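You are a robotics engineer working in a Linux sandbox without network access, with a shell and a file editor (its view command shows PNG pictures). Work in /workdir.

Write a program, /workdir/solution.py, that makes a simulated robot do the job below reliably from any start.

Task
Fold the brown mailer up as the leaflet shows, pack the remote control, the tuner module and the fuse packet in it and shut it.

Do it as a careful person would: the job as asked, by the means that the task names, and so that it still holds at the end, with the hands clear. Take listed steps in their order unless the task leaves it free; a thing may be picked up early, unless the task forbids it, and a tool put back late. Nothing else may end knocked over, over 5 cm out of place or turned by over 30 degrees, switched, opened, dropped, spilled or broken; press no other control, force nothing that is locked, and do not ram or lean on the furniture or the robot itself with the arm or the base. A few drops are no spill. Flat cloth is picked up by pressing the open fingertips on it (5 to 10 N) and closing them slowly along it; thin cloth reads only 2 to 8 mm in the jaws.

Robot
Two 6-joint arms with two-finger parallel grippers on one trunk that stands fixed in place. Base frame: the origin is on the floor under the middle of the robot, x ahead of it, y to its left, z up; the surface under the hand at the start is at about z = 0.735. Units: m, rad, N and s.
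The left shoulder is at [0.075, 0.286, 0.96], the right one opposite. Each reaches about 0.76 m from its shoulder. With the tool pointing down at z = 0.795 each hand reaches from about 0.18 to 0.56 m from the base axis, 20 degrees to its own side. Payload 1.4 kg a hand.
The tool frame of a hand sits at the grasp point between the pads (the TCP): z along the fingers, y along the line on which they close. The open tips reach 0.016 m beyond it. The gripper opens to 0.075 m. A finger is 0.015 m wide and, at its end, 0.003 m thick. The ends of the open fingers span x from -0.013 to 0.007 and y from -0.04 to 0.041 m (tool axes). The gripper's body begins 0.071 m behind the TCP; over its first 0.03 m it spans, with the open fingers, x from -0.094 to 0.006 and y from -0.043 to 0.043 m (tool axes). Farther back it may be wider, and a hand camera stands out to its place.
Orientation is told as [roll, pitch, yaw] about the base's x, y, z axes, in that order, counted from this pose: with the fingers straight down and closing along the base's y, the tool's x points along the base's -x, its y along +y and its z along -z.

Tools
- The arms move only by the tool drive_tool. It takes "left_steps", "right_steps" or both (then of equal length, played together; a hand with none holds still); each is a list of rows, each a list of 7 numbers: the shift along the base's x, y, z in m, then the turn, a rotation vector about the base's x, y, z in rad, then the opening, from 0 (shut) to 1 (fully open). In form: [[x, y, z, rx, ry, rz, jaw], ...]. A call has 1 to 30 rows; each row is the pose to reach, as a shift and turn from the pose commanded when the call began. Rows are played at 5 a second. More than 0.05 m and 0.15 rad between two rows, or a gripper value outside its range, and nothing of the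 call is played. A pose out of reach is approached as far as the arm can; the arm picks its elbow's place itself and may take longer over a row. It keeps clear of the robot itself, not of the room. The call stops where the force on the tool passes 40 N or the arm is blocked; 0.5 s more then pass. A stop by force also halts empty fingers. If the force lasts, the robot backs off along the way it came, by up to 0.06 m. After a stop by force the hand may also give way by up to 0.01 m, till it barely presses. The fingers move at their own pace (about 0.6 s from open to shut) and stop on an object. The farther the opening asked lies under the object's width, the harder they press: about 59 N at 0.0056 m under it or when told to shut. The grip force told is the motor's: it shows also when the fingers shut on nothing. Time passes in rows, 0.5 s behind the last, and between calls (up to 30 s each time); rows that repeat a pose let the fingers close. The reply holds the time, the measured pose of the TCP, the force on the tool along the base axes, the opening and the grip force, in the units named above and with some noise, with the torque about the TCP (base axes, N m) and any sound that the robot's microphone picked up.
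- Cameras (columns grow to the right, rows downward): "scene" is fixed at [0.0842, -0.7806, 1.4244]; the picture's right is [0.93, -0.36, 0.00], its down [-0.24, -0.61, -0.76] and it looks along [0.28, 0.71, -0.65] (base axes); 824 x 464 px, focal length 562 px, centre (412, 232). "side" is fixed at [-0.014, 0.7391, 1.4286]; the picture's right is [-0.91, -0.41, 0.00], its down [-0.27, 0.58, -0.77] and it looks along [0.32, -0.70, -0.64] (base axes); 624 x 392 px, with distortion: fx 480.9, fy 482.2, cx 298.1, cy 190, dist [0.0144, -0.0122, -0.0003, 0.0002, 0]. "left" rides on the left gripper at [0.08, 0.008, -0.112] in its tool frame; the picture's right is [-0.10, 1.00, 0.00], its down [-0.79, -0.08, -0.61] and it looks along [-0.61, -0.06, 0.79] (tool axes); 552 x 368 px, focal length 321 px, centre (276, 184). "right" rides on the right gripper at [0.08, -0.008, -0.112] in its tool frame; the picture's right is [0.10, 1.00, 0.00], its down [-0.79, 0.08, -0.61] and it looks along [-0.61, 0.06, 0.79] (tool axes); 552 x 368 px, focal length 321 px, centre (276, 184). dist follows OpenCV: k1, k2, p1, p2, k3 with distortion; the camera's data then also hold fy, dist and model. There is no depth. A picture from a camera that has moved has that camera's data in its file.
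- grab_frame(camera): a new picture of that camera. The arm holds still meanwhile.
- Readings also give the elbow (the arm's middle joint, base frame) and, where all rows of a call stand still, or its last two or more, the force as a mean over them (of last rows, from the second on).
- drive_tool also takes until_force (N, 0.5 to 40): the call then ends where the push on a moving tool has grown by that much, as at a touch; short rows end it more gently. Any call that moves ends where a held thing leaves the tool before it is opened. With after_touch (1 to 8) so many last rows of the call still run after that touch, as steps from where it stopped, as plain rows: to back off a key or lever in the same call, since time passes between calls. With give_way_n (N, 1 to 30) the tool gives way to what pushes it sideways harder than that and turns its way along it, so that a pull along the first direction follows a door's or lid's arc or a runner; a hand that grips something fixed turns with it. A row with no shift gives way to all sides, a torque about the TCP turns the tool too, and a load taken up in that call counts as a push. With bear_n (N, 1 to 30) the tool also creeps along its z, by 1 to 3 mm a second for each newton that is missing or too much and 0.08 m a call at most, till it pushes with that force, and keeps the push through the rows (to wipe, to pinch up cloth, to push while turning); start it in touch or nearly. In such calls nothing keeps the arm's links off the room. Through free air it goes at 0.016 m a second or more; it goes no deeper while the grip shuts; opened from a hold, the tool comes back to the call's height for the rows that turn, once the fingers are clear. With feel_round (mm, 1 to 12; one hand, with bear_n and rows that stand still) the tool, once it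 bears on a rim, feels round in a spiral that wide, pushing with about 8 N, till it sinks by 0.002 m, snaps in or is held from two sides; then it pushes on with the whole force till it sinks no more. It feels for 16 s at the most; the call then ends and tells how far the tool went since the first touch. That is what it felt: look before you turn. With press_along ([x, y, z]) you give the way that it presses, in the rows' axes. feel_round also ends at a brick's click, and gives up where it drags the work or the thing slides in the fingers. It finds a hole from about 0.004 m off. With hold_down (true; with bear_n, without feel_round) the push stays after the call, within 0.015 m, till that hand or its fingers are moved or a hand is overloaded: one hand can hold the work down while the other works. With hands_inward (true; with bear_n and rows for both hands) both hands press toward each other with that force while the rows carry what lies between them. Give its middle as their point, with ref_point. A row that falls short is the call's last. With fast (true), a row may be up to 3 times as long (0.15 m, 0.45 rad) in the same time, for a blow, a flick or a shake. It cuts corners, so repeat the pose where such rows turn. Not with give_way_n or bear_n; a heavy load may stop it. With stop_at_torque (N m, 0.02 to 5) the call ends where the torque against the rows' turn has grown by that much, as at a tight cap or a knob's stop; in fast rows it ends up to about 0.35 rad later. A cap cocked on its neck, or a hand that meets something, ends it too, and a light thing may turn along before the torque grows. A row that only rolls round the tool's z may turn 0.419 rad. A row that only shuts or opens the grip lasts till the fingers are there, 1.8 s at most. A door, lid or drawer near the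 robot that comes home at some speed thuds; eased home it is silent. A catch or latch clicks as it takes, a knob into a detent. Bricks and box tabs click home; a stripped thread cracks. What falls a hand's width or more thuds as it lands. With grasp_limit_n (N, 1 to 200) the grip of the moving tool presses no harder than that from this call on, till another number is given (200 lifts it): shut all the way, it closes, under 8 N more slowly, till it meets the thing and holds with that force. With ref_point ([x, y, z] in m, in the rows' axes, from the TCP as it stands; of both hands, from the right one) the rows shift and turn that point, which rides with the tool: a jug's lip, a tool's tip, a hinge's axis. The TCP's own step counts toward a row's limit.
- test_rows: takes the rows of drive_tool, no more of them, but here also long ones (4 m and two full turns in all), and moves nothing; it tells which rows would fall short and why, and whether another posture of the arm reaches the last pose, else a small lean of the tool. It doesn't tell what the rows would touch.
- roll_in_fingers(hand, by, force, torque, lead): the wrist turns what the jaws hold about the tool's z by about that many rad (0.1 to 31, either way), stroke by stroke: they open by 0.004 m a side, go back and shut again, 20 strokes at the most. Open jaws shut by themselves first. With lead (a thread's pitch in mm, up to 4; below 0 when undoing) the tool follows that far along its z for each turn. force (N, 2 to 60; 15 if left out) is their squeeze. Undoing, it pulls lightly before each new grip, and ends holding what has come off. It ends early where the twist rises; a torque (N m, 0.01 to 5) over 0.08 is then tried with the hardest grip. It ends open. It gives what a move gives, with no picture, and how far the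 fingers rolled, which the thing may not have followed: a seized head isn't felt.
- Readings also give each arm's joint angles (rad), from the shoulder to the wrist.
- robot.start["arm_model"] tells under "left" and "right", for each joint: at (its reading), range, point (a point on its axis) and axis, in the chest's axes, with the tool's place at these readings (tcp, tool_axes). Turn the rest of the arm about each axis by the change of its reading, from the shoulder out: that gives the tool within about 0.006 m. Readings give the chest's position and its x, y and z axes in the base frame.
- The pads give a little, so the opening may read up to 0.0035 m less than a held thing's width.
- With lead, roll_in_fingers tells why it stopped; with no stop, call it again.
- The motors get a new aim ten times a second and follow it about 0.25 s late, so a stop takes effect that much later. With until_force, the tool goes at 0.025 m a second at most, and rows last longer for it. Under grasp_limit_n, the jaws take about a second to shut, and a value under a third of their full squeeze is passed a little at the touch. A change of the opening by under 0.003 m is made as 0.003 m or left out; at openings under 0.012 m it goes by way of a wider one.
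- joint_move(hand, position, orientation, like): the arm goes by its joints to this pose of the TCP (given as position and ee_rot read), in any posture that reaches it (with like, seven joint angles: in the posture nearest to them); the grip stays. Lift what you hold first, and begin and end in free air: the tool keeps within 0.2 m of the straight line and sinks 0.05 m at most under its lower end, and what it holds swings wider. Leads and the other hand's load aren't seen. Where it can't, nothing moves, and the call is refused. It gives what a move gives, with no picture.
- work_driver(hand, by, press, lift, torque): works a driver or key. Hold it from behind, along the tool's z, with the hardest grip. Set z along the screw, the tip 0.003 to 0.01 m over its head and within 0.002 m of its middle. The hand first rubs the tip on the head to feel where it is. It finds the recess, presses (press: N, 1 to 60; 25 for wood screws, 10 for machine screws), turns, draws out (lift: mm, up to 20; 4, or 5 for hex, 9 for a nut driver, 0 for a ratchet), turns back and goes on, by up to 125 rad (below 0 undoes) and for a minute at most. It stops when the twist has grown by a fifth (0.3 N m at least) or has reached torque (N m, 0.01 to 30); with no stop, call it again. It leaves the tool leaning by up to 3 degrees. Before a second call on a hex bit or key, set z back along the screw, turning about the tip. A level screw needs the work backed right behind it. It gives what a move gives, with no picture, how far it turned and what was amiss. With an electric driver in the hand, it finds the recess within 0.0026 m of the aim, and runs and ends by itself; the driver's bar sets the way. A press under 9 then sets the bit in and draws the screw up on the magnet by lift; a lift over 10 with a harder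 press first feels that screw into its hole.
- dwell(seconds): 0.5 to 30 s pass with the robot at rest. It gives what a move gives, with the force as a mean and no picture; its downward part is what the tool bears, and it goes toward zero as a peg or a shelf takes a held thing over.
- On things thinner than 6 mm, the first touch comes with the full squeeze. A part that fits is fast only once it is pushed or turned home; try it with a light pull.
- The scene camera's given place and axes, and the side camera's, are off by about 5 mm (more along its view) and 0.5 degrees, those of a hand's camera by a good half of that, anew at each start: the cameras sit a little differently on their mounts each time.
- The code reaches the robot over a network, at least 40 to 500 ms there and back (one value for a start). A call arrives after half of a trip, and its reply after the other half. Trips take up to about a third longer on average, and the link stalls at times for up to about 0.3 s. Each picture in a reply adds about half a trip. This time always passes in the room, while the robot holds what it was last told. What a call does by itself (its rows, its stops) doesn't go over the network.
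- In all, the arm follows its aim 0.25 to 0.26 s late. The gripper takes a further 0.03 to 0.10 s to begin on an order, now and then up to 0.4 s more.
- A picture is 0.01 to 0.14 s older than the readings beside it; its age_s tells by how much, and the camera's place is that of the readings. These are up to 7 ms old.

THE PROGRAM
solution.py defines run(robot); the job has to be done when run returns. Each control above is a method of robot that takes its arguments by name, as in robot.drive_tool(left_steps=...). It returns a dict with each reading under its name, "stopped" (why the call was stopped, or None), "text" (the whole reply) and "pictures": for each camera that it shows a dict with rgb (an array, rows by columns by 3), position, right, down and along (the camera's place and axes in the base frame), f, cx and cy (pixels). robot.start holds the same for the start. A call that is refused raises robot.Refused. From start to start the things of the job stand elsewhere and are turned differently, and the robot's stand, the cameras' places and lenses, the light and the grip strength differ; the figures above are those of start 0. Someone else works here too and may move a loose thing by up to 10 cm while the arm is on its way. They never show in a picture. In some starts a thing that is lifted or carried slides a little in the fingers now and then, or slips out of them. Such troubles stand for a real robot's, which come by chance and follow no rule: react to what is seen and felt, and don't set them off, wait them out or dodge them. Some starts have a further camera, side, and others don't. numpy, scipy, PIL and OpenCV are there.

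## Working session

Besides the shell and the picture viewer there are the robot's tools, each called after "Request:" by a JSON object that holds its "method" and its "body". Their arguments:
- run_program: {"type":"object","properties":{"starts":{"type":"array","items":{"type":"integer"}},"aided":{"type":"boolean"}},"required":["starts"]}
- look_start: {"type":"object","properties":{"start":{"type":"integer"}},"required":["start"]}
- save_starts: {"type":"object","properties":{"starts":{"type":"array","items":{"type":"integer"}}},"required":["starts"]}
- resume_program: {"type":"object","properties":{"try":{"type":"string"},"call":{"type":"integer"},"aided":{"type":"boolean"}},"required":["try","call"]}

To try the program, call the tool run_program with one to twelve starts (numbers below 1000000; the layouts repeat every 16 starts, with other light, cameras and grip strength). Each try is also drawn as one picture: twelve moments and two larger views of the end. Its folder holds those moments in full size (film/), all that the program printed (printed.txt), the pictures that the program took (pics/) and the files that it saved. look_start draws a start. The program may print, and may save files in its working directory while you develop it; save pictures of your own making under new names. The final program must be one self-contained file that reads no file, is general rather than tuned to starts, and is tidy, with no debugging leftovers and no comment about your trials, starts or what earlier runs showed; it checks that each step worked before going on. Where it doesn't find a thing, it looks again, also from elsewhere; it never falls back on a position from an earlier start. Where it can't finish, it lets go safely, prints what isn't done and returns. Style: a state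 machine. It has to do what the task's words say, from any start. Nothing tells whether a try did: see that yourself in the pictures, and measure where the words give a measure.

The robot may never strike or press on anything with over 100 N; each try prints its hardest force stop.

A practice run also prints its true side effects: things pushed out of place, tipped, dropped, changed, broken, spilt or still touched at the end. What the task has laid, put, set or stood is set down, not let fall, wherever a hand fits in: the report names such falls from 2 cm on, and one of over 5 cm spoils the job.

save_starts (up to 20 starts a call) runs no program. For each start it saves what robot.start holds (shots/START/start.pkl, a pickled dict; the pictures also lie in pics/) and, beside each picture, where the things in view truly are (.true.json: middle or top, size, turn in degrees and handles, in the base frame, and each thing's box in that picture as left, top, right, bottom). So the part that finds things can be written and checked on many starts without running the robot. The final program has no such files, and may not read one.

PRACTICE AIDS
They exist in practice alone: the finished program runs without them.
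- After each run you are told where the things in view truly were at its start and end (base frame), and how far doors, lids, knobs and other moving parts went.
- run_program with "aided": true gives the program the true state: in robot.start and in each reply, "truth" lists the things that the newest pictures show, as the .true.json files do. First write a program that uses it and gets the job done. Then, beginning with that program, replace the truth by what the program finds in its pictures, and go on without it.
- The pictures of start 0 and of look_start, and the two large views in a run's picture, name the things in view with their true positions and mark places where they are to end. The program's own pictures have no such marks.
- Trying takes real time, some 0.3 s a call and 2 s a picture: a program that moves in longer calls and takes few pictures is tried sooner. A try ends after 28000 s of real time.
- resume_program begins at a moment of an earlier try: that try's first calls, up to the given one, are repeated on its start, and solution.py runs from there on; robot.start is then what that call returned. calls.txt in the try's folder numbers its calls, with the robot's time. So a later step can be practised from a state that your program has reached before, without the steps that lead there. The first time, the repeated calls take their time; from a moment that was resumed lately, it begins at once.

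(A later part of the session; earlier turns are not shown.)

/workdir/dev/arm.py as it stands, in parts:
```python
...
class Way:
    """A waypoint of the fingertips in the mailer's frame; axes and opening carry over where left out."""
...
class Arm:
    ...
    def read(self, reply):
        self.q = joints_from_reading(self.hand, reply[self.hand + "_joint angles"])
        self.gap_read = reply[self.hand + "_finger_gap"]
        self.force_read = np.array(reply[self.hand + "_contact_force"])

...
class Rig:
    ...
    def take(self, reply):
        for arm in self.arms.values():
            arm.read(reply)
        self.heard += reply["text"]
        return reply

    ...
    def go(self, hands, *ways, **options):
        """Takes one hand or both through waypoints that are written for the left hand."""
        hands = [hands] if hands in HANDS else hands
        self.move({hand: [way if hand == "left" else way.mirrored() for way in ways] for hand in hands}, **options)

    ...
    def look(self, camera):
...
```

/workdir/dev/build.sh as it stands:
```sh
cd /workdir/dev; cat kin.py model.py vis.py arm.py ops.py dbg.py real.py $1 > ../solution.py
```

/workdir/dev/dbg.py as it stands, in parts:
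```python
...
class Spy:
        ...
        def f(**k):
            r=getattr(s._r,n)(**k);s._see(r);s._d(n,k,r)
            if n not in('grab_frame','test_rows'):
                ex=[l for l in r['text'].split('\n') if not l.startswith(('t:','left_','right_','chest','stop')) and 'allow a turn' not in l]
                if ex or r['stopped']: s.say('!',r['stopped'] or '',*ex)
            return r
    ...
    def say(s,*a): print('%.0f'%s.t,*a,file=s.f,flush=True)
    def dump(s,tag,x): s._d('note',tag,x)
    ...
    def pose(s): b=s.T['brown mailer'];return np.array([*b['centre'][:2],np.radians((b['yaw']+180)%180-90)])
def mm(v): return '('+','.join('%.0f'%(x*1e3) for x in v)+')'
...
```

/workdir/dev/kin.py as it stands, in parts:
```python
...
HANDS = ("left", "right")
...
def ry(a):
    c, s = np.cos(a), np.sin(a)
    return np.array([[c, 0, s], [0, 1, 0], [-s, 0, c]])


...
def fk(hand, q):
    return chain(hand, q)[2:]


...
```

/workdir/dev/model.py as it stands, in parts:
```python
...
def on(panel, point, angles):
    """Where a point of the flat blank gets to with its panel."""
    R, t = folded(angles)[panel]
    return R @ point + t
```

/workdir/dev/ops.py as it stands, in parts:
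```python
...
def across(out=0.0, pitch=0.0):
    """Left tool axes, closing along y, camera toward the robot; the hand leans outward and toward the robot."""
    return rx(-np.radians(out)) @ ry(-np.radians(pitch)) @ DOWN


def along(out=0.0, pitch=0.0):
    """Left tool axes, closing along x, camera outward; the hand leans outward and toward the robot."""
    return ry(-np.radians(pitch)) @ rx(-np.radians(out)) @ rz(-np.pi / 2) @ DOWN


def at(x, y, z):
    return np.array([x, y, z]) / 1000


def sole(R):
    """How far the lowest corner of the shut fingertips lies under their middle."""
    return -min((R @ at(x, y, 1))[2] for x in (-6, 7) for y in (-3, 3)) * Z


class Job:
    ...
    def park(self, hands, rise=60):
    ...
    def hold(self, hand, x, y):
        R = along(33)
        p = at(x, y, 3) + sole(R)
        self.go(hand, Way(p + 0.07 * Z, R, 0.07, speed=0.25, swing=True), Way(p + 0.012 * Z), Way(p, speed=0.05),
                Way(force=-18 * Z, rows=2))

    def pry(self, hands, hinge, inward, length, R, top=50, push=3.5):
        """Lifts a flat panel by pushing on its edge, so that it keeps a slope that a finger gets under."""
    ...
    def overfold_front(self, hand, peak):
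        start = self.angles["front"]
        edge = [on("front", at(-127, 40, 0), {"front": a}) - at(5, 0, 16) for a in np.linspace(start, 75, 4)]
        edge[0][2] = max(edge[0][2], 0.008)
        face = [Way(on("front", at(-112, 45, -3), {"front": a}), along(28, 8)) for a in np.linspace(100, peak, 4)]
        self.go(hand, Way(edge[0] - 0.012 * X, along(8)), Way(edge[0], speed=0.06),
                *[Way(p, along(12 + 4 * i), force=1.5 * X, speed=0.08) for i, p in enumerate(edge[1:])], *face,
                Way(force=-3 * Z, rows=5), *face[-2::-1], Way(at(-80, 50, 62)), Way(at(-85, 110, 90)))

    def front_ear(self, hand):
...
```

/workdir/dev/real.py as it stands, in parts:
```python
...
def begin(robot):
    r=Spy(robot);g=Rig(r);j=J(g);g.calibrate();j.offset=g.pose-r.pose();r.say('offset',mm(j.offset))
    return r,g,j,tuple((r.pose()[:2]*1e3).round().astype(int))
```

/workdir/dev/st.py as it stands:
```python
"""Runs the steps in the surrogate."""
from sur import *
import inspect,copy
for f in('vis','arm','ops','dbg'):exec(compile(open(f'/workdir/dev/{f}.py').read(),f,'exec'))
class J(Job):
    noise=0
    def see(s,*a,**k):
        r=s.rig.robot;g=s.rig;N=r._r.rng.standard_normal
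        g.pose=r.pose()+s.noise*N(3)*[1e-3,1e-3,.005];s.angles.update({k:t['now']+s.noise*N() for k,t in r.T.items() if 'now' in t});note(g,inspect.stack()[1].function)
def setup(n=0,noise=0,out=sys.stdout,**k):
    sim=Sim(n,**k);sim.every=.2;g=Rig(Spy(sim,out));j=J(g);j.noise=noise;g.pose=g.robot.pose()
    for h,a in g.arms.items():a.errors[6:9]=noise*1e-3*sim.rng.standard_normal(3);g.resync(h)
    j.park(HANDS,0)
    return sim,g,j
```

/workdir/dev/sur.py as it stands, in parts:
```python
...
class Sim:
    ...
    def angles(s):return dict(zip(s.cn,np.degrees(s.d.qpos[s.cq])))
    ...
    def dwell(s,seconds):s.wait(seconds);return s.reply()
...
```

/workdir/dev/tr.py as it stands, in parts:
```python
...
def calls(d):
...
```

```bash
cd /workdir && for s in 6 7 11; do echo == $s; cut -c1-160 runs/007_start$s/log.txt | head -14; done; cut -c1-200 runs/008_start8/log.txt; for s in 8 11 12 13 5 7; do echo == $s; cut -c1-140 runs/006_start$s/log.txt | head -22; done
```

```text
== 6
15 ['(-1,-2,-1,-1,2,-1)', '(-1,-1,-2,5,4,-1)']
27 wing lift (95,-129,40) (94,-133,35) F (0,-5,1) (312,-45,747) -1 lwt=1 rbe=43
28 wing off (95,-166,15) (92,-166,14) F (-0,0,0) (312,-45,747) -1 lwt=1 rbe=17
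32 under (95,-128,3) (94,-130,1) F (2,-2,-2) (312,-45,747) -1 lwt=1 rbe=23
34 up (95,-123,25) (94,-125,23) F (2,-2,-2) (312,-45,754) -1 lwt=2 rbe=31 low=1 lbe=1
35 in (92,-105,28) (93,-110,25) F (2,-4,-2) (312,-45,755) -1 rbe=45 lwt=2 low=2 lfe=1 lbe=1
37 in (90,-75,30) (92,-95,17) F (2,-9,-1) (313,-45,757) -1 rbe=51 lwt=3 low=3 row=-1 lfe=2 lbe=2
39 back60 (92,-60,48) (106,-81,32) F (3,-3,-2) (326,-45,771) 3 lwt=5 rbe=48 low=6 row=-1 bw=1 lfe=3 lbe=3
40 back90 (65,-60,60) (76,-67,53) F (6,-4,-1) (317,-39,791) 0 lwt=11 low=7 rbe=42 row=-4 lfe=2 lbe=2
41 back130 (25,-60,51) (50,-69,48) F (5,-7,-0) (302,-38,788) -5 lwt=8 low=10 rbe=43 row=-5 bw=3 lfe=6 lbe=6
43 off (110,-60,40) (111,-65,36) F (-3,-0,2) (337,-47,784) 7 lwt=8 liw=1 low=6 rbe=43 row=-1 lfe=2 lbe=2 rlw=-1
== 7
13 ['(2,-2,-3,-6,5,-0)', '(-0,-0,-2,-4,-1,2)']
24 ear -20 lift (-85,-114,49) (-90,-118,45) F (-3,-5,2) (410,-27,747) -1 lwt=1 rfe=61
26 ear -20 off (-85,-166,15) (-91,-169,14) F (-0,0,1) (410,-27,747) -1 lwt=1 rfe=27
31 ear -12 3N lift (85,-122,45) (83,-125,41) F (-4,-5,2) (411,-27,747) -1 lwt=2 rbe=54 lfe=1 lbe=1
32 ear -12 3N off (85,-166,15) (79,-171,15) F (3,1,-1) (411,-27,747) -1 lwt=2 rbe=24 lfe=1 lbe=1
34 unhold (-0,200,80) (5,199,82) F (0,-1,-2) (411,-26,748) -1 rbe=24 lwt=1 lbe=1 lfe=1
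38 press (0,0,3) (-18,-14,7) F (-1,-1,16) (410,-22,747) -1 rfe=27 rbe=23 lfe=1
40 drag (-70,20,3) (-42,4,9) F (6,-2,6) (406,-19,747) -1 rfe=27 lfe=1 lbe=1
42 up (-70,20,100) (-63,19,101) F (1,0,-1) (405,-19,747) -2 lbe=1 lfe=1 rfe=27
== 11
16 ['(-2,1,1,-4,-3,-1)', '(-0,-1,-4,-0,3,-2)']
27 ear lift (85,-129,40) (84,-132,35) F (-2,-5,2) (361,-5,747) 1 rbe=44
29 ear off (85,-166,15) (78,-171,6) F (2,0,0) (361,-5,747) 1 rbe=18
34 ear150 (85,-63,24) (82,-65,20) F (-3,-2,2) (361,-5,747) 1 rbe=146
36 off (85,-141,56) (86,-142,56) F (-1,1,-0) (361,-5,747) 1 rbe=75
39 ear178 (85,-56,6) (81,-58,6) F (-4,-3,4) (361,-5,747) 1 rbe=172
42 off (85,-131,63) (88,-131,62) F (0,-1,-0) (361,-5,747) 1 rbe=92
45 ear178 (85,-56,6) (83,-58,3) F (-3,-0,11) (361,-5,747) 1 rbe=172
48 off (85,-131,63) (89,-132,65) F (0,-0,-1) (361,-5,747) 1 rbe=98
56 later (85,-131,63) (88,-132,67) F (-0,-1,-1) (361,-5,747) 1 rbe=98
13 offset (-8,10,0)
18 !  right hand out of reach, approached as far as the arm can: row 5 (row 5: the arm would meet the other arm; short by 0.004 m and 0.0 rad)
18 trouble a move was cut short ['front_wall', 'pry']
18 run l(-7,2,-5)F(-2,2,16) r(-2,2,-0)F(-0,-0,1) (360,5,0) 0 
== 8
13 left 4 (4,1,6,58,-19,-37,7,12,-4,1,1,-3,9,-2,2) True
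13 right 4 (-12,2,3,-97,-24,37,-35,19,0,-6,3,5,-11,-12,-4) True
13 real 34.72417855262756
16 hold (-0,60,3) (-7,63,3) F (-0,1,14) (360,5,747) 0 
22 ! stopped in row 4 (right hand): the force on the tool passed its limit at 40 N (the readings are from after the stop); the commanded pos
22 trouble a move was cut short
22 side closed55 in (5,-248,1) (5,-248,1) F (-2,1,1) (360,5,747) 0 
23 ! None ['stops so far: 1, the hardest at 40 N']
23 side closed55 up (0,-216,15) (-7,-217,10) F (2,-0,-0) (360,5,747) 0 
24 ! None ['stops so far: 1, the hardest at 40 N']
24 side closed55 off (-0,-269,20) (-2,-273,13) F (-2,2,1) (360,5,747) 0 
26 ! None ['stops so far: 1, the hardest at 40 N']
28 ! stopped in row 3 (right hand): the force on the tool passed its limit at 40 N (the readings are from after the stop); the commanded pos
28 trouble a move was cut short
28 ear closed55 in (-94,-154,-3) (-94,-154,-3) F (-0,1,1) (361,5,747) 0 
29 ! None ['stops so far: 2, the hardest at 40 N']
29 ear closed55 up (-87,-118,15) (-89,-120,15) F (2,-1,-1) (361,5,747) 0 
30 ! None ['stops so far: 2, the hardest at 40 N']
30 ear closed55 off (-87,-171,20) (-85,-173,17) F (-2,1,2) (361,5,747) 0 
32 ! None ['stops so far: 2, the hardest at 40 N']
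34 ! None ['stops so far: 2, the hardest at 40 N']
34 ear closed55 roll in (87,-118,-0) (86,-117,-1) F (2,-2,0) (361,5,747) 0 
== 11
16 left 4 (6,-4,-5,-8,33,-10,-18,-18,-5,-2,0,2,9,-5,2) True
16 right 4 (-16,-4,-0,28,-22,32,-12,-1,-5,-0,-1,-3,-15,-0,-3) True
16 real 39.072667837142944
19 hold (-0,60,3) (-6,61,4) F (-2,2,16) (361,-5,747) 1 
26 side open65 in (-0,-208,18) (1,-233,15) F (-1,-18,6) (361,-5,747) 1 
27 side open65 up (0,-208,33) (1,-232,18) F (2,-13,-2) (361,-4,747) 1 riw=1
28 side open65 off (-0,-261,38) (-0,-263,32) F (-3,1,1) (361,-4,747) 1 riw=1 rwt=1
32 ! stopped in row 4 (right hand): the force on the tool passed its limit at 40 N (the readings are from after the stop); the commanded pos
32 trouble a move was cut short
32 ear open65 in (-92,-137,14) (-92,-137,14) F (-0,-0,1) (361,-4,747) 1 rwt=1 riw=1
33 ! None ['stops so far: 1, the hardest at 40 N']
33 ear open65 up (-87,-110,33) (-90,-111,32) F (2,-0,-2) (360,3,747) -3 rwt=1 riw=1
35 ! None ['stops so far: 1, the hardest at 40 N']
35 ear open65 off (-87,-163,38) (-83,-164,36) F (-1,1,1) (360,3,747) -3 riw=1 rwt=1
37 ! None ['stops so far: 1, the hardest at 40 N']
39 ! None ['stops so far: 1, the hardest at 40 N']
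39 ear open65 roll in (91,-110,18) (98,-118,20) F (1,-6,4) (360,3,747) -3 rwt=1
40 ! None ['stops so far: 1, the hardest at 40 N']
40 ear open65 roll up (91,-110,33) (90,-109,28) F (4,-1,-2) (360,3,747) -3 rwt=1
42 ! None ['stops so far: 1, the hardest at 40 N']
42 ear open65 roll off (91,-163,38) (94,-166,33) F (-3,1,2) (360,3,747) -3 rwt=1 riw=1
42 real 125.0919861793518
== 12
15 left 4 (8,-0,-1,5,14,-46,-4,-18,-3,0,-3,-0,8,-1,5) True
15 right 4 (-15,-1,4,15,-1,89,-1,-6,-3,-2,1,5,-16,-6,-2) True
15 real 39.2876935005188
18 hold (-0,60,3) (-5,63,4) F (-1,2,16) (367,-20,747) 0 
24 side open35 in (0,-191,17) (1,-217,13) F (2,-12,7) (367,-20,747) 0 
25 side open35 up (0,-191,32) (-1,-217,20) F (-0,-7,-1) (367,-20,747) 0 riw=2 rwt=2 row=1
27 side open35 off (0,-244,37) (-0,-249,33) F (-2,1,2) (367,-20,747) 0 riw=1 rwt=1
31 ear open35 in (-87,-93,17) (-97,-128,11) F (-2,-20,26) (367,-20,747) 0 rwt=1 riw=1
32 ear open35 up (-87,-93,32) (-93,-101,29) F (-0,-1,-1) (367,-20,747) 0 rwt=1
33 ear open35 off (-87,-146,37) (-87,-146,37) F (-1,-1,-2) (367,-20,747) 0 rwt=1 riw=1
37 ear open35 lift push (87,-121,17) (82,-121,17) F (-0,-6,5) (367,-20,747) 0 rwt=1 riw=1
38 ear open35 lift lift (87,-120,27) (85,-103,36) F (0,1,-1) (367,-20,747) 0 rwt=1
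40 ear open35 lift more (87,-109,50) (84,-99,49) F (-0,-1,-1) (367,-20,747) 0 rwt=1
41 ear open35 lift off (87,-146,37) (85,-148,36) F (-0,-0,1) (367,-20,747) 0 rwt=1 riw=1
41 real 124.66881513595581
== 13
17 left 4 (6,0,3,47,35,33,6,-6,-4,-4,-3,1,11,-3,3) True
17 right 4 (-3,9,18,53,-10,80,18,2,-0,0,-0,0,-12,-8,-2) True
17 real 37.02107644081116
21 hold (-0,60,3) (-5,64,3) F (-0,3,15) (361,-2,747) -1 
27 side vert push (-0,-244,0) (-6,-247,-3) F (-2,-7,-0) (361,-2,747) -1 
28 side vert lift (-0,-243,10) (-6,-246,9) F (-2,-7,-1) (361,-2,747) -1 riw=4 rwt=4
30 side vert more (-0,-232,33) (-5,-240,29) F (-1,-7,-1) (361,-2,747) -1 riw=13 rwt=13
32 side vert off (-0,-269,20) (-5,-272,18) F (0,0,1) (361,-2,747) -1 
36 ear vert push (-87,-146,0) (-89,-147,-1) F (-2,-7,2) (361,-2,747) -1 
37 ear vert lift (-87,-145,10) (-88,-146,9) F (-1,-7,-2) (361,-2,747) -1 rfe=10
38 ear vert more (-87,-134,33) (-77,-115,32) F (-0,0,-1) (361,-2,747) -1 rfe=3
40 ear vert off (-87,-171,20) (-92,-173,17) F (2,2,-1) (361,-2,747) -1 rfe=3
44 ear vert-15 push (87,-146,0) (85,-147,-2) F (-4,-9,1) (361,-2,747) -1 rbe=1
46 ear vert-15 lift (87,-145,10) (86,-146,11) F (1,-6,-2) (361,-2,747) -1 rbe=15
47 ear vert-15 more (87,-134,33) (87,-136,32) F (-0,-6,1) (361,-2,747) -1 rbe=41
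49 ear vert-15 off (87,-171,20) (84,-174,14) F (3,0,-2) (361,-2,747) -1 rbe=17
49 real 131.70968890190125
== 5
15 left 4 (3,-2,5,44,38,-36,22,-2,-4,-5,1,-1,8,-3,5) True
15 right 4 (-13,-2,0,30,-5,-11,17,9,-3,-4,4,1,-13,1,-5) True
15 real 35.488507986068726
18 hold (-0,60,3) (-5,62,3) F (-2,1,14) (417,-20,747) 0 
25 side open50 hard in (-0,-200,19) (2,-225,15) F (1,-17,9) (417,-20,747) 0 
26 side open50 hard up (-0,-200,34) (1,-226,18) F (0,-8,-2) (417,-20,747) 0 
27 side open50 hard off (-0,-253,39) (-0,-258,33) F (-2,2,1) (417,-20,747) 0 riw=1 rwt=1
31 ! stopped in row 4 (right hand): the force on the tool passed its limit at 40 N (the readings are from after the stop); the commanded pos
31 trouble a move was cut short
31 ear open50 hard in (-87,-134,17) (-87,-134,17) F (1,1,1) (417,-20,747) 0 rwt=1 riw=1
32 ! None ['stops so far: 1, the hardest at 40 N']
32 ear open50 hard up (-87,-102,34) (-92,-108,27) F (3,0,-2) (416,-18,747) -2 rwt=1 riw=1
33 ! None ['stops so far: 1, the hardest at 40 N']
33 ear open50 hard off (-87,-155,39) (-87,-159,36) F (-2,2,1) (416,-18,747) -2 rwt=1 riw=1
36 ! None ['stops so far: 1, the hardest at 40 N']
37 ! None ['stops so far: 1, the hardest at 40 N']
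37 ear open50 light in (87,-102,19) (92,-123,19) F (4,-8,4) (418,-14,747) 0 rwt=1 riw=1
38 ! None ['stops so far: 1, the hardest at 40 N']
38 ear open50 light up (87,-102,34) (93,-120,23) F (5,-5,-2) (418,-13,747) 1 rbe=5 rwt=1 riw=1
39 ! None ['stops so far: 1, the hardest at 40 N']
39 ear open50 light off (87,-155,39) (86,-160,33) F (-4,0,1) (418,-12,747) 1 rwt=1 riw=1
39 real 106.67468810081482
== 7
13 left 4 (-1,-1,-0,25,11,-51,2,-9,-3,2,-3,-3,3,4,2) True
13 right 4 (-19,-3,1,41,25,-58,3,-7,-6,-1,0,-1,-13,-6,-2) True
13 real 36.19357681274414
16 hold (-0,60,3) (-4,63,5) F (-1,2,15) (412,-28,747) 0 
22 side closed25 lift push (-0,-244,0) (-3,-244,-2) F (2,-7,-2) (412,-28,747) 0 
23 side closed25 lift lift (0,-243,10) (-2,-217,19) F (-0,0,-2) (412,-27,747) 0 riw=1 rwt=1
24 side closed25 lift more (0,-232,33) (-1,-209,37) F (1,-1,-2) (412,-27,747) 0 riw=1 rwt=1
25 side closed25 lift off (0,-269,20) (-2,-269,18) F (-3,1,0) (412,-28,747) 0 riw=1 rwt=1
29 ear closed25 lift push (-87,-146,0) (-95,-144,-3) F (-1,-6,1) (411,-27,747) -1 rwt=1 riw=1
30 ear closed25 lift lift (-87,-145,10) (-81,-126,19) F (-1,0,-2) (411,-27,747) -1 rfe=1 rwt=1 riw=1
31 ear closed25 lift more (-87,-134,33) (-86,-118,36) F (-1,0,-2) (411,-27,747) -1 rfe=1 rwt=1 riw=1
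32 ear closed25 lift off (-87,-171,20) (-91,-166,21) F (1,0,0) (411,-27,747) -1 rfe=1 rwt=1 riw=1
37 ! stopped in row 5 (right hand): the force on the tool passed its limit at 40 N (the readings are from after the stop); the commanded pos
37 trouble a move was cut short
37 ear closed25 hard in (87,-146,1) (87,-146,1) F (-0,-0,-0) (412,-22,747) 0 rbe=1 riw=1
38 ! None ['stops so far: 1, the hardest at 40 N']
38 ear closed25 hard up (87,-118,15) (88,-115,11) F (1,-0,-1) (412,-22,747) 0 rbe=1
39 ! None ['stops so far: 1, the hardest at 40 N']
39 ear closed25 hard off (87,-171,20) (84,-171,12) F (4,-0,-0) (412,-22,747) 0 rbe=1 riw=1
39 real 122.54676032066345
```

```bash
cd /workdir/dev && cat > /tmp/a.py <<'E'
import sys;sys.path.insert(0,'/workdir/dev')
from tr import *
for s,t0,t1 in((12,40,64),(13,48,56),(13,104,113),(14,66,90)):
  print('==',s)
  for h,q0,C,q1,r in calls(f'/workdir/runs/009_start{s}'):
    if t0<=r['t']<=t1:
        p,R=fk(h,q1);tip=p+R[:,2]*.015
        A={t['name'][13:]:t['now'] for t in r['truth'] if 'now' in t and abs(t['now'])>.25 and 'wall' in t['name']}
        print('%.0f'%r['t'],h[0],'cmd-q',(C[-1]-q1)*1e3,'tip %.1f %.1f %.1f'%tuple(tip*1e3),'F',np.array(r[h+'_contact_force']),'gap %.1f'%(r[h+'_finger_gap']*1e3))
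E
python3 /tmp/a.py
```

```text
== 12
41 l cmd-q [  7.  30.  17. -44.   3.  -8.] tip 365.7 237.6 745.5 F [-0. -3.  7.] gap 0.0
41 r cmd-q [ -5.  24.  19. -42.   5.   6.] tip 366.6 -276.3 745.0 F [1. 2. 5.] gap 0.0
43 l cmd-q [-28.  11. -20. -32. -87.  39.] tip 364.6 225.9 747.5 F [-2.  7.  1.] gap 0.0
43 r cmd-q [ 28.  18. -34.  -1.  77. -35.] tip 365.2 -261.6 746.1 F [-2. -6.  1.] gap 0.0
46 l cmd-q [-23. -20. -20. -35. -73.  34.] tip 364.9 197.2 805.7 F [-0.  5.  1.] gap 0.0
46 r cmd-q [ 22. -26. -23. -19.  78. -37.] tip 366.0 -233.5 804.2 F [ 0. -4.  1.] gap 0.0
47 l cmd-q [  8.   8.   7. -17.  17. -17.] tip 364.5 236.4 786.4 F [ 0. -0.  0.] gap 0.0
47 r cmd-q [ -8.  19.  17. -25. -13.  19.] tip 367.0 -273.3 788.1 F [-1.  0.  2.] gap 0.0
51 l cmd-q [  8. -18.  11. -18. -25. -24.] tip 335.9 182.3 879.3 F [ 2. -1.  0.] gap 0.0
51 r cmd-q [ -6. -26.  19. -24.  18.  18.] tip 336.3 -219.4 879.8 F [2. 2. 1.] gap 0.0
55 l cmd-q [ -4. 109.  48.  63.  66.  -6.] tip 438.6 47.0 749.4 F [-1.  1. 22.] gap 69.4
58 r cmd-q [ -1.  23.  18. -48.  -6.  14.] tip 211.8 -63.4 749.1 F [1. 1. 6.] gap 0.0
60 r cmd-q [-23.   5. -41. -79. -70.  35.] tip 229.2 -66.0 749.6 F [-7. -2. -0.] gap 0.0
62 r cmd-q [ -6.  15. -28.  16. -14.  13.] tip 281.0 -63.8 797.3 F [-2. -1. -0.] gap 0.0
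== 13
49 r cmd-q [ -3.  19.  17. -29.  16.  15.] tip 360.3 -256.7 744.8 F [ 1. -0.  6.] gap 0.0
51 r cmd-q [ 34.  12. -33.  -9. 125. -54.] tip 358.4 -240.7 746.6 F [-2. -8.  0.] gap 0.0
54 r cmd-q [  9. -33. -26.  25.  -5. -16.] tip 359.6 -190.0 801.0 F [ 0. -1. -1.] gap 0.0
56 r cmd-q [ -6.  24.   9. -20. -20.  12.] tip 359.1 -246.3 789.6 F [0. 1. 1.] gap 0.0
== 13
106 l cmd-q [ -5.  29.  17. -44.  -1. -13.] tip 217.4 35.5 747.7 F [ 1. -0.  8.] gap 0.0
108 l cmd-q [ 24.   9. -41. -76.  68. -34.] tip 232.1 38.0 747.9 F [-7.  2.  1.] gap 0.0
111 l cmd-q [ 12.  23. -19.   7.  22. -16.] tip 283.8 31.4 799.7 F [-3.  2. -0.] gap 0.0
113 l cmd-q [ -6. -25.   7. -16. -24.  12.] tip 220.9 35.2 789.5 F [ 2. -1. -0.] gap 0.0
== 14
68 r cmd-q [ -4.  30.  17. -51.  -3.  13.] tip 361.6 -329.0 745.8 F [1. 2. 7.] gap 0.0
69 r cmd-q [ 33.  17. -29.   9. 104. -47.] tip 361.4 -315.4 745.5 F [-3. -7.  0.] gap 0.0
72 r cmd-q [ 26. -16. -20. -17.  85. -40.] tip 362.8 -287.8 803.5 F [-0. -5.  2.] gap 0.0
74 r cmd-q [ -4.  27.   6. -20. -10.  17.] tip 365.2 -327.7 787.3 F [-0.  0.  1.] gap 0.0
77 l cmd-q [  7. -28.  19.  15.  17.  21.] tip 333.9 132.7 879.4 F [ 3.  0. -1.] gap 69.7
77 r cmd-q [-11. -29.  22.  20.  30.  21.] tip 339.9 -271.0 877.6 F [3. 0. 0.] gap 0.0
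81 l cmd-q [ -4. 114.  67.  67.  63.  -3.] tip 448.0 -3.9 751.2 F [-2.  1. 20.] gap 69.7
84 r cmd-q [ 10.  23.  14. -46.  -2.   8.] tip 224.8 -118.9 751.1 F [ 1. -1.  6.] gap 0.0
86 r cmd-q [-18.   7. -54. -93. -30.  34.] tip 241.5 -117.2 751.3 F [-7. -1.  0.] gap 0.0
89 r cmd-q [ -7.  16. -19.  -2. -20.  15.] tip 292.5 -116.5 803.3 F [-3. -1.  1.] gap 0.0
90 r cmd-q [  9. -24.   9. -20.  25. -17.] tip 230.3 -116.4 792.2 F [ 3.  1. -1.] gap 0.0
```

```bash
cd /workdir/dev
cat s2.py; cat > exp7.py <<'E'
import traceback
def spry(j,tag,hand,y,R,push,step=True):
    g=j.rig;r=g.robot;o=[];hinge=at(-56.5,y,0);inward=X;length=.0705
    def rec():
        e=(g.at(hand)[0]-g.at(hand,True)[0]);f=g.arms[hand].force_read
        o.append('%s%s%.1f/%.0f'%(mm(e[::2]),mm(f[::2]/1e3),r.T['front']['now'],r.T['brown mailer']['centre'][2]*1e3-747));return e[0]
    def edge(a): return hinge+length*(Z*np.sin(a)-inward*np.cos(a))-.002*inward+sole(R)
    st=edge(0)-.008*inward
    try:
        g.go(hand,Way(st+.035*Z,R,0,speed=.25,swing=True),Way(st+.01*Z),Way(st,force=-3*Z,speed=.05))
        if r.p:g.look(hand)
        rec()
        g.go(hand,Way(edge(0),force=3*(inward-Z),speed=.04),Way(force=push*inward-2*Z,rows=2));rec()
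        W=[Way(edge(a),force=push*(inward*np.cos(a)-Z*np.sin(a))+.7*Z,speed=.05) for a in np.radians([0,4,8,14,22,35,50])]
        if step:
            for w in W:
                g.go(hand,w)
                if rec()>.012:break
        else:g.go(hand,*W);rec()
        g.go(hand,Way(g.at(hand,True)[0]-.015*inward),Way(edge(.5)-.02*inward))
    except Trouble as e: o.append(str(e))
    r.say(tag,push,*o,mm(r.pose()-j.p0),r.angles());g.pose=r.pose()+j.offset
    return r.T['front']['now']>12
def by_ear(j,hand):
    g=j.rig
    j.pry(hand,at(-86,95,0),-Y,.051,across(-20,-5),65,6);j.see()
    def grip(wall,back=0,ear=55,**k):
        R=ry(np.radians(wall*.8))@across(90-ear,0)
        return Way(on("left front ear",at(-94,122,1.5),{"front":wall,"left front ear":ear})-back*R[:,2],R,**k)
    R=across(35);G=.04;off=-R[:,1]*G/2
    j.go(hand,Way(at(-90,160,4)+sole(R)+off,R,G),Way(at(-90,138,3)+sole(R)+off,speed=.06),Way(on("left front ear",at(-94,126,-2),{"left front ear":50})+off*.9,speed=.06),grip(0,gap=0,rows=4),Way(rows=3));j.see()
    j.go(hand,*[grip(a,speed=.08) for a in(15,30,45,60)]);j.see()
    j.go(hand,grip(40),Way(gap=.025,rows=2),grip(35,.045));j.see()
    j.go(hand,Way(at(-125,110,90),along(15,-5),0,swing=True))
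def body(r,g,j,v):
    j.p0=r.pose();j.park(HANDS,0)
    H,W=('right','left') if v%2 else HANDS
    j.cams=(W,)
    j.hold(H,15,25)
    T=[[(10,-12,6),(10,-12,12)],[(10,-22,6),(10,-22,12)],[(25,-15,10),(10,-5,10)],[],[]][v]
    if not any(spry(j,f'front {b} {a}',W,55,along(b,a),push) for b,a,push in T): by_ear(j,W)
    j.see();j.overfold_front(W,168);j.see()
    j.go(W,Way(at(-80,50,62)),*[Way(on("front", at(-112, 50, -3), {"front": a})) for a in(100,130,150,168)],Way(force=-8*Z,rows=3));j.see();g.take(r.dwell(seconds=4))
    j.go(W,*[Way(on("front", at(-112, 50, -3), {"front": a})) for a in(150,130,100)],Way(at(-80, 50, 62)), Way(at(-85, 110, 90)));j.see()
    j.front_ear(W)
def run(robot):
    r,g,j,key=begin(robot)
    try: body(r,g,j,[(367,-20),(361,-5),(360,5),(361,-2),(367,-70)].index(key))
    except Trouble as e: r.say('trouble',e,[f.name for f in traceback.extract_tb(e.__traceback__)][1:-2])
E
cat > s2.py <<'E'
from st import *
exec(open(sys.argv[1]).read())
sim,g,j=setup(int(sys.argv[2]));j.offset=0
try: body(g.robot,g,j,int(sys.argv[3]))
finally: pickle.dump(sim.frames,open('/tmp/frames.pkl','wb'))
E
python3 s2.py exp7.py 12 0; python3 s2.py exp7.py 13 3
```

```text
from st import *
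exec(open('exp6.py').read())
for v,n in((0,12),(3,13),(4,14)):
    sim,g,j=setup(n);body(g.robot,g,j,v)
13 !  TOUCH {"{'arms': (6, 12)}"}
15 !  TOUCH {'right link3/left palm', "{'arms': (-3, 2)}"}
16 !  TOUCH {'right link3/left palm', "{'arms': (5, 2)}"}
18 !  TOUCH {'right link3/left palm', "{'arms': (12, 2)}"}
19 !  TOUCH {'right link3/left palm'}
27 !  TOUCH {'left link3/right link3', 'left palm/right palm', "{'arms': (-49, 4)}"}
27 front 10 -12 6 (-3,-0)(-0,12)-0.2/0 (1,-1)(-3,0)0.0/0 (1,-0)(-3,0)0.4/0 (1,-2)(-6,0)2.7/0 (1,-3)(-6,1)5.9/0 (1,-3)(-6,1)11.8/0 (0,-4)(-6,1)19.3/0 (-1,-4)(-5,2)31.4/0 (-3,-4)(-5,3)45.2/0 (1,-0,2) front=18
27 body l(-3,2,-0)F(1,3,23) r(-1,-3,-3)F(0,0,0) (368,-20,0) 0 
33 !  TOUCH {"{'right-body': (9, 2), 'arms': (5, 4)}"}
33 body l(-1,3,-0)F(1,3,25) r(-3,-1,-3)F(0,0,0) (368,-20,0) 0 front=50
37 body l(-1,3,-0)F(1,2,21) r(-10,-7,-11)F(0,0,2) (368,-20,0) 0 
44 body l(-1,3,-0)F(-0,3,26) r(-3,-1,-3)F(0,0,0) (368,-20,0) 0 
50 front_ear l(-1,3,-0)F(-1,3,26) r(0,2,-1)F(0,0,0) (368,-20,0) 0 front=36 rfe=-3
17 !  TOUCH {"{'arms': (4, 27)}"}
18 by_ear l(-0,1,-0)F(0,0,0) r(-4,-2,-0)F(-1,-2,24) (361,-2,0) -1 lfe=25
23 by_ear l(-2,35,-19)F(1,11,1) r(-4,-2,-0)F(-1,-3,25) (361,-2,0) -1 lfe=6
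25 !  TOUCH {'left palm/left inner'}
25 by_ear l(1,2,-4)F(-0,0,-1) r(-4,-2,-0)F(-1,-1,21) (361,-2,0) -1 front=5 lfe=73
28 !  TOUCH {'left palm/left inner'}
28 by_ear l(0,1,-0)F(0,0,0) r(-4,-2,-0)F(-1,-2,26) (361,-2,0) -1 front=2 lfe=40
32 body l(-1,1,-1)F(0,0,0) r(-4,-2,-0)F(-2,-0,19) (361,-2,0) -1 
39 !  TOUCH {"{'left-body': (6, 5), 'arms': (4, 7)}"}
40 body l(-1,0,-1)F(0,0,0) r(-1,-4,-0)F(-1,-4,27) (373,-3,0) -4 front=16
43 body l(-11,7,-11)F(0,-1,4) r(-1,-4,-0)F(0,-1,20) (373,-3,0) -4 
50 body l(-1,1,-1)F(0,0,0) r(-1,-4,-0)F(-0,-3,26) (373,-3,0) -4 
56 front_ear l(-1,1,-2)F(0,0,0) r(-1,-4,-0)F(-1,-4,27) (373,-3,0) -4 front=4 lfe=31
```

```bash
cd /workdir/dev && python3 - <<'E'
s=open('exp7.py').read()
a=s.index('def by_ear');b=s.index('def body')
s=s[:a]+s[b:]
s=s.replace("j.hold(H,15,25)","j.hold(H,58,55)")
s=s.replace("""    T=[[(10,-12,6),(10,-12,12)],[(10,-22,6),(10,-22,12)],[(25,-15,10),(10,-5,10)],[],[]][v]
    if not any(spry(j,f'front {b} {a}',W,55,along(b,a),push) for b,a,push in T): by_ear(j,W)
""","""    T=[[(0,-12,6),(0,-12,11),(0,0,8)],[(25,-12,6),(25,-12,11),(25,0,8)],[(25,-25,6),(25,-25,11),(25,-35,8)],[(12,-5,6),(12,-5,11),(12,-18,11)]][v]
    if not any(spry(j,f'front {b} {a}',W,85-1.6*b-.8*(a+12),along(b,a),push) for b,a,push in T): return
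""")
open('exp7.py','w').write(s)
E
sed -i 's/Way(force=-18 \* Z, rows=2)/Way(force=-22 * Z, rows=2)/' ops.py
for a in "12 0" "11 1" "8 2" "13 3"; do python3 s2.py exp7.py $a | cut -c1-150; done; sh build.sh exp7.py
```

```text
29 !  TOUCH {"{'arms': (-49, 9)}"}
29 front 0 -12 6 (-2,-0)(0,10)-0.2/0 (1,-0)(-6,3)-0.2/0 (1,-0)(-6,0)-0.2/0 (1,-2)(-6,0)2.5/0 (1,-2)(-6,1)6.3/0 (1,-2)(-6,1)12.1/0 (0,-3)(-5,1)19.7/0 (
29 body l(-5,2,-0)F(-0,2,29) r(-1,-2,-3)F(0,0,0) (367,-20,0) 0 
35 !  TOUCH {"{'right-body': (11, 3)}"}
35 body l(-5,1,-0)F(-1,4,30) r(-3,-1,-3)F(0,0,0) (367,-20,0) 0 front=70 lfe=-12 rfe=-13
39 body l(-4,1,-1)F(1,2,26) r(-22,-2,20)F(-9,-7,31) (367,-20,-0) 0 front=138 lfe=-36 rfe=-36
45 body l(-4,1,-0)F(1,0,24) r(-3,-1,-3)F(0,0,0) (368,-20,0) 0 front=80 lfe=-16 rfe=-16
52 front_ear l(-4,1,-0)F(0,1,23) r(-4,-2,-3)F(0,0,0) (368,-20,0) 0 rfe=89
27 front 25 -12 6 (-6,-0)(1,14)-0.2/0 (-1,-0)(-5,5)-0.1/0 (2,-0)(-5,0)-0.0/0 (2,-1)(-5,0)3.2/0 (2,-2)(-5,0)6.4/0 (2,-3)(-6,1)11.8/0 (1,-4)(-5,1)19.1/0
27 body l(-2,2,-2)F(0,0,0) r(-4,-1,-0)F(-1,-3,30) (361,-5,0) 1 
33 !  TOUCH {"{'left-body': (3, 3)}"}
33 body l(-1,0,-1)F(0,0,0) r(-4,-1,-0)F(-1,-3,30) (361,-5,0) 1 front=71 lfe=-13 rfe=-13
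37 body l(-24,4,18)F(-9,8,31) r(-4,-1,-0)F(1,-2,28) (361,-5,-0) 1 front=138 lfe=-36 rfe=-36
44 body l(-1,0,-1)F(0,0,0) r(-4,-1,-0)F(-0,-3,30) (361,-5,0) 1 front=80 lfe=-16 rfe=-16
50 front_ear l(-1,1,-2)F(0,0,0) r(-4,-1,-0)F(-1,-3,30) (361,-5,0) 1 lfe=89
26 !  TOUCH {"{'arms': (-20, 5)}"}
26 front 25 -25 6 (-3,-1)(2,10)-0.2/0 (2,-1)(-5,3)-0.2/0 (2,-1)(-4,1)-0.2/0 (2,-2)(-5,0)2.5/0 (2,-3)(-5,0)6.2/0 (2,-3)(-5,1)11.9/0 (2,-3)(-4,1)19.5/0 
26 body l(-5,1,-0)F(0,1,27) r(-2,-2,-3)F(0,0,0) (360,5,0) 0 
33 !  TOUCH {"{'right-body': (8, 5)}"}
34 body l(-5,1,-0)F(-1,4,30) r(-3,-2,-3)F(0,0,0) (360,5,0) 0 front=70 lfe=-13 rfe=-13
38 body l(-5,1,-0)F(0,2,26) r(-22,-2,20)F(-8,-7,31) (360,5,-0) 0 front=138 lfe=-36 rfe=-36
44 body l(-5,1,-0)F(0,2,27) r(-3,-2,-3)F(0,0,0) (360,5,0) 0 front=80 lfe=-16 rfe=-16
51 front_ear l(-5,1,-0)F(1,1,24) r(-4,-2,-4)F(0,0,0) (360,5,0) 0 rfe=89
25 !  TOUCH {"{'left-body': (11, 4)}"}
25 front 12 -5 6 (-5,-0)(-1,12)-0.1/0 (1,-0)(-6,3)-0.0/0 (1,-0)(-6,1)-0.0/0 (1,-1)(-6,0)3.2/0 (1,-2)(-6,0)6.2/0 (1,-3)(-5,1)11.9/0 (0,-3)(-5,1)19.5/0 
25 body l(-2,2,-2)F(0,0,0) r(-4,-2,-0)F(1,0,22) (361,-2,0) -1 
32 !  TOUCH {"{'left-body': (9, 2)}"}
32 body l(-1,0,-1)F(0,0,0) r(-4,-1,-0)F(1,-1,27) (361,-2,0) -1 front=71 lfe=-13 rfe=-12
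35 body l(-24,4,18)F(-9,8,31) r(-4,-1,-0)F(1,-2,28) (361,-2,-0) -1 front=138 lfe=-35 rfe=-35
42 body l(-1,0,-1)F(0,0,0) r(-4,-1,-0)F(1,-2,28) (361,-2,0) -1 front=80 lfe=-15 rfe=-15
48 front_ear l(-1,1,-2)F(0,0,0) r(-4,-1,-0)F(1,-0,22) (361,-2,0) -1 lfe=89
```

```bash
cd /workdir/dev && sed -i 's/Way(g.at(hand,True)\[0\]-.015\*inward)/Way(g.at(hand,True)[0]*[1,SIDE[hand],1]-.015*inward)/' exp7.py && sed -i 's/Way(edge\[0\] - 0.012 \* X, along(8))/Way(edge[0] - 0.012 * X, along(8, -6))/' ops.py && for a in "12 0" "8 2"; do python3 s2.py exp7.py $a | grep TOUCH| cut -c1-150; done; sh build.sh exp7.py
```

```text
(no output)
```

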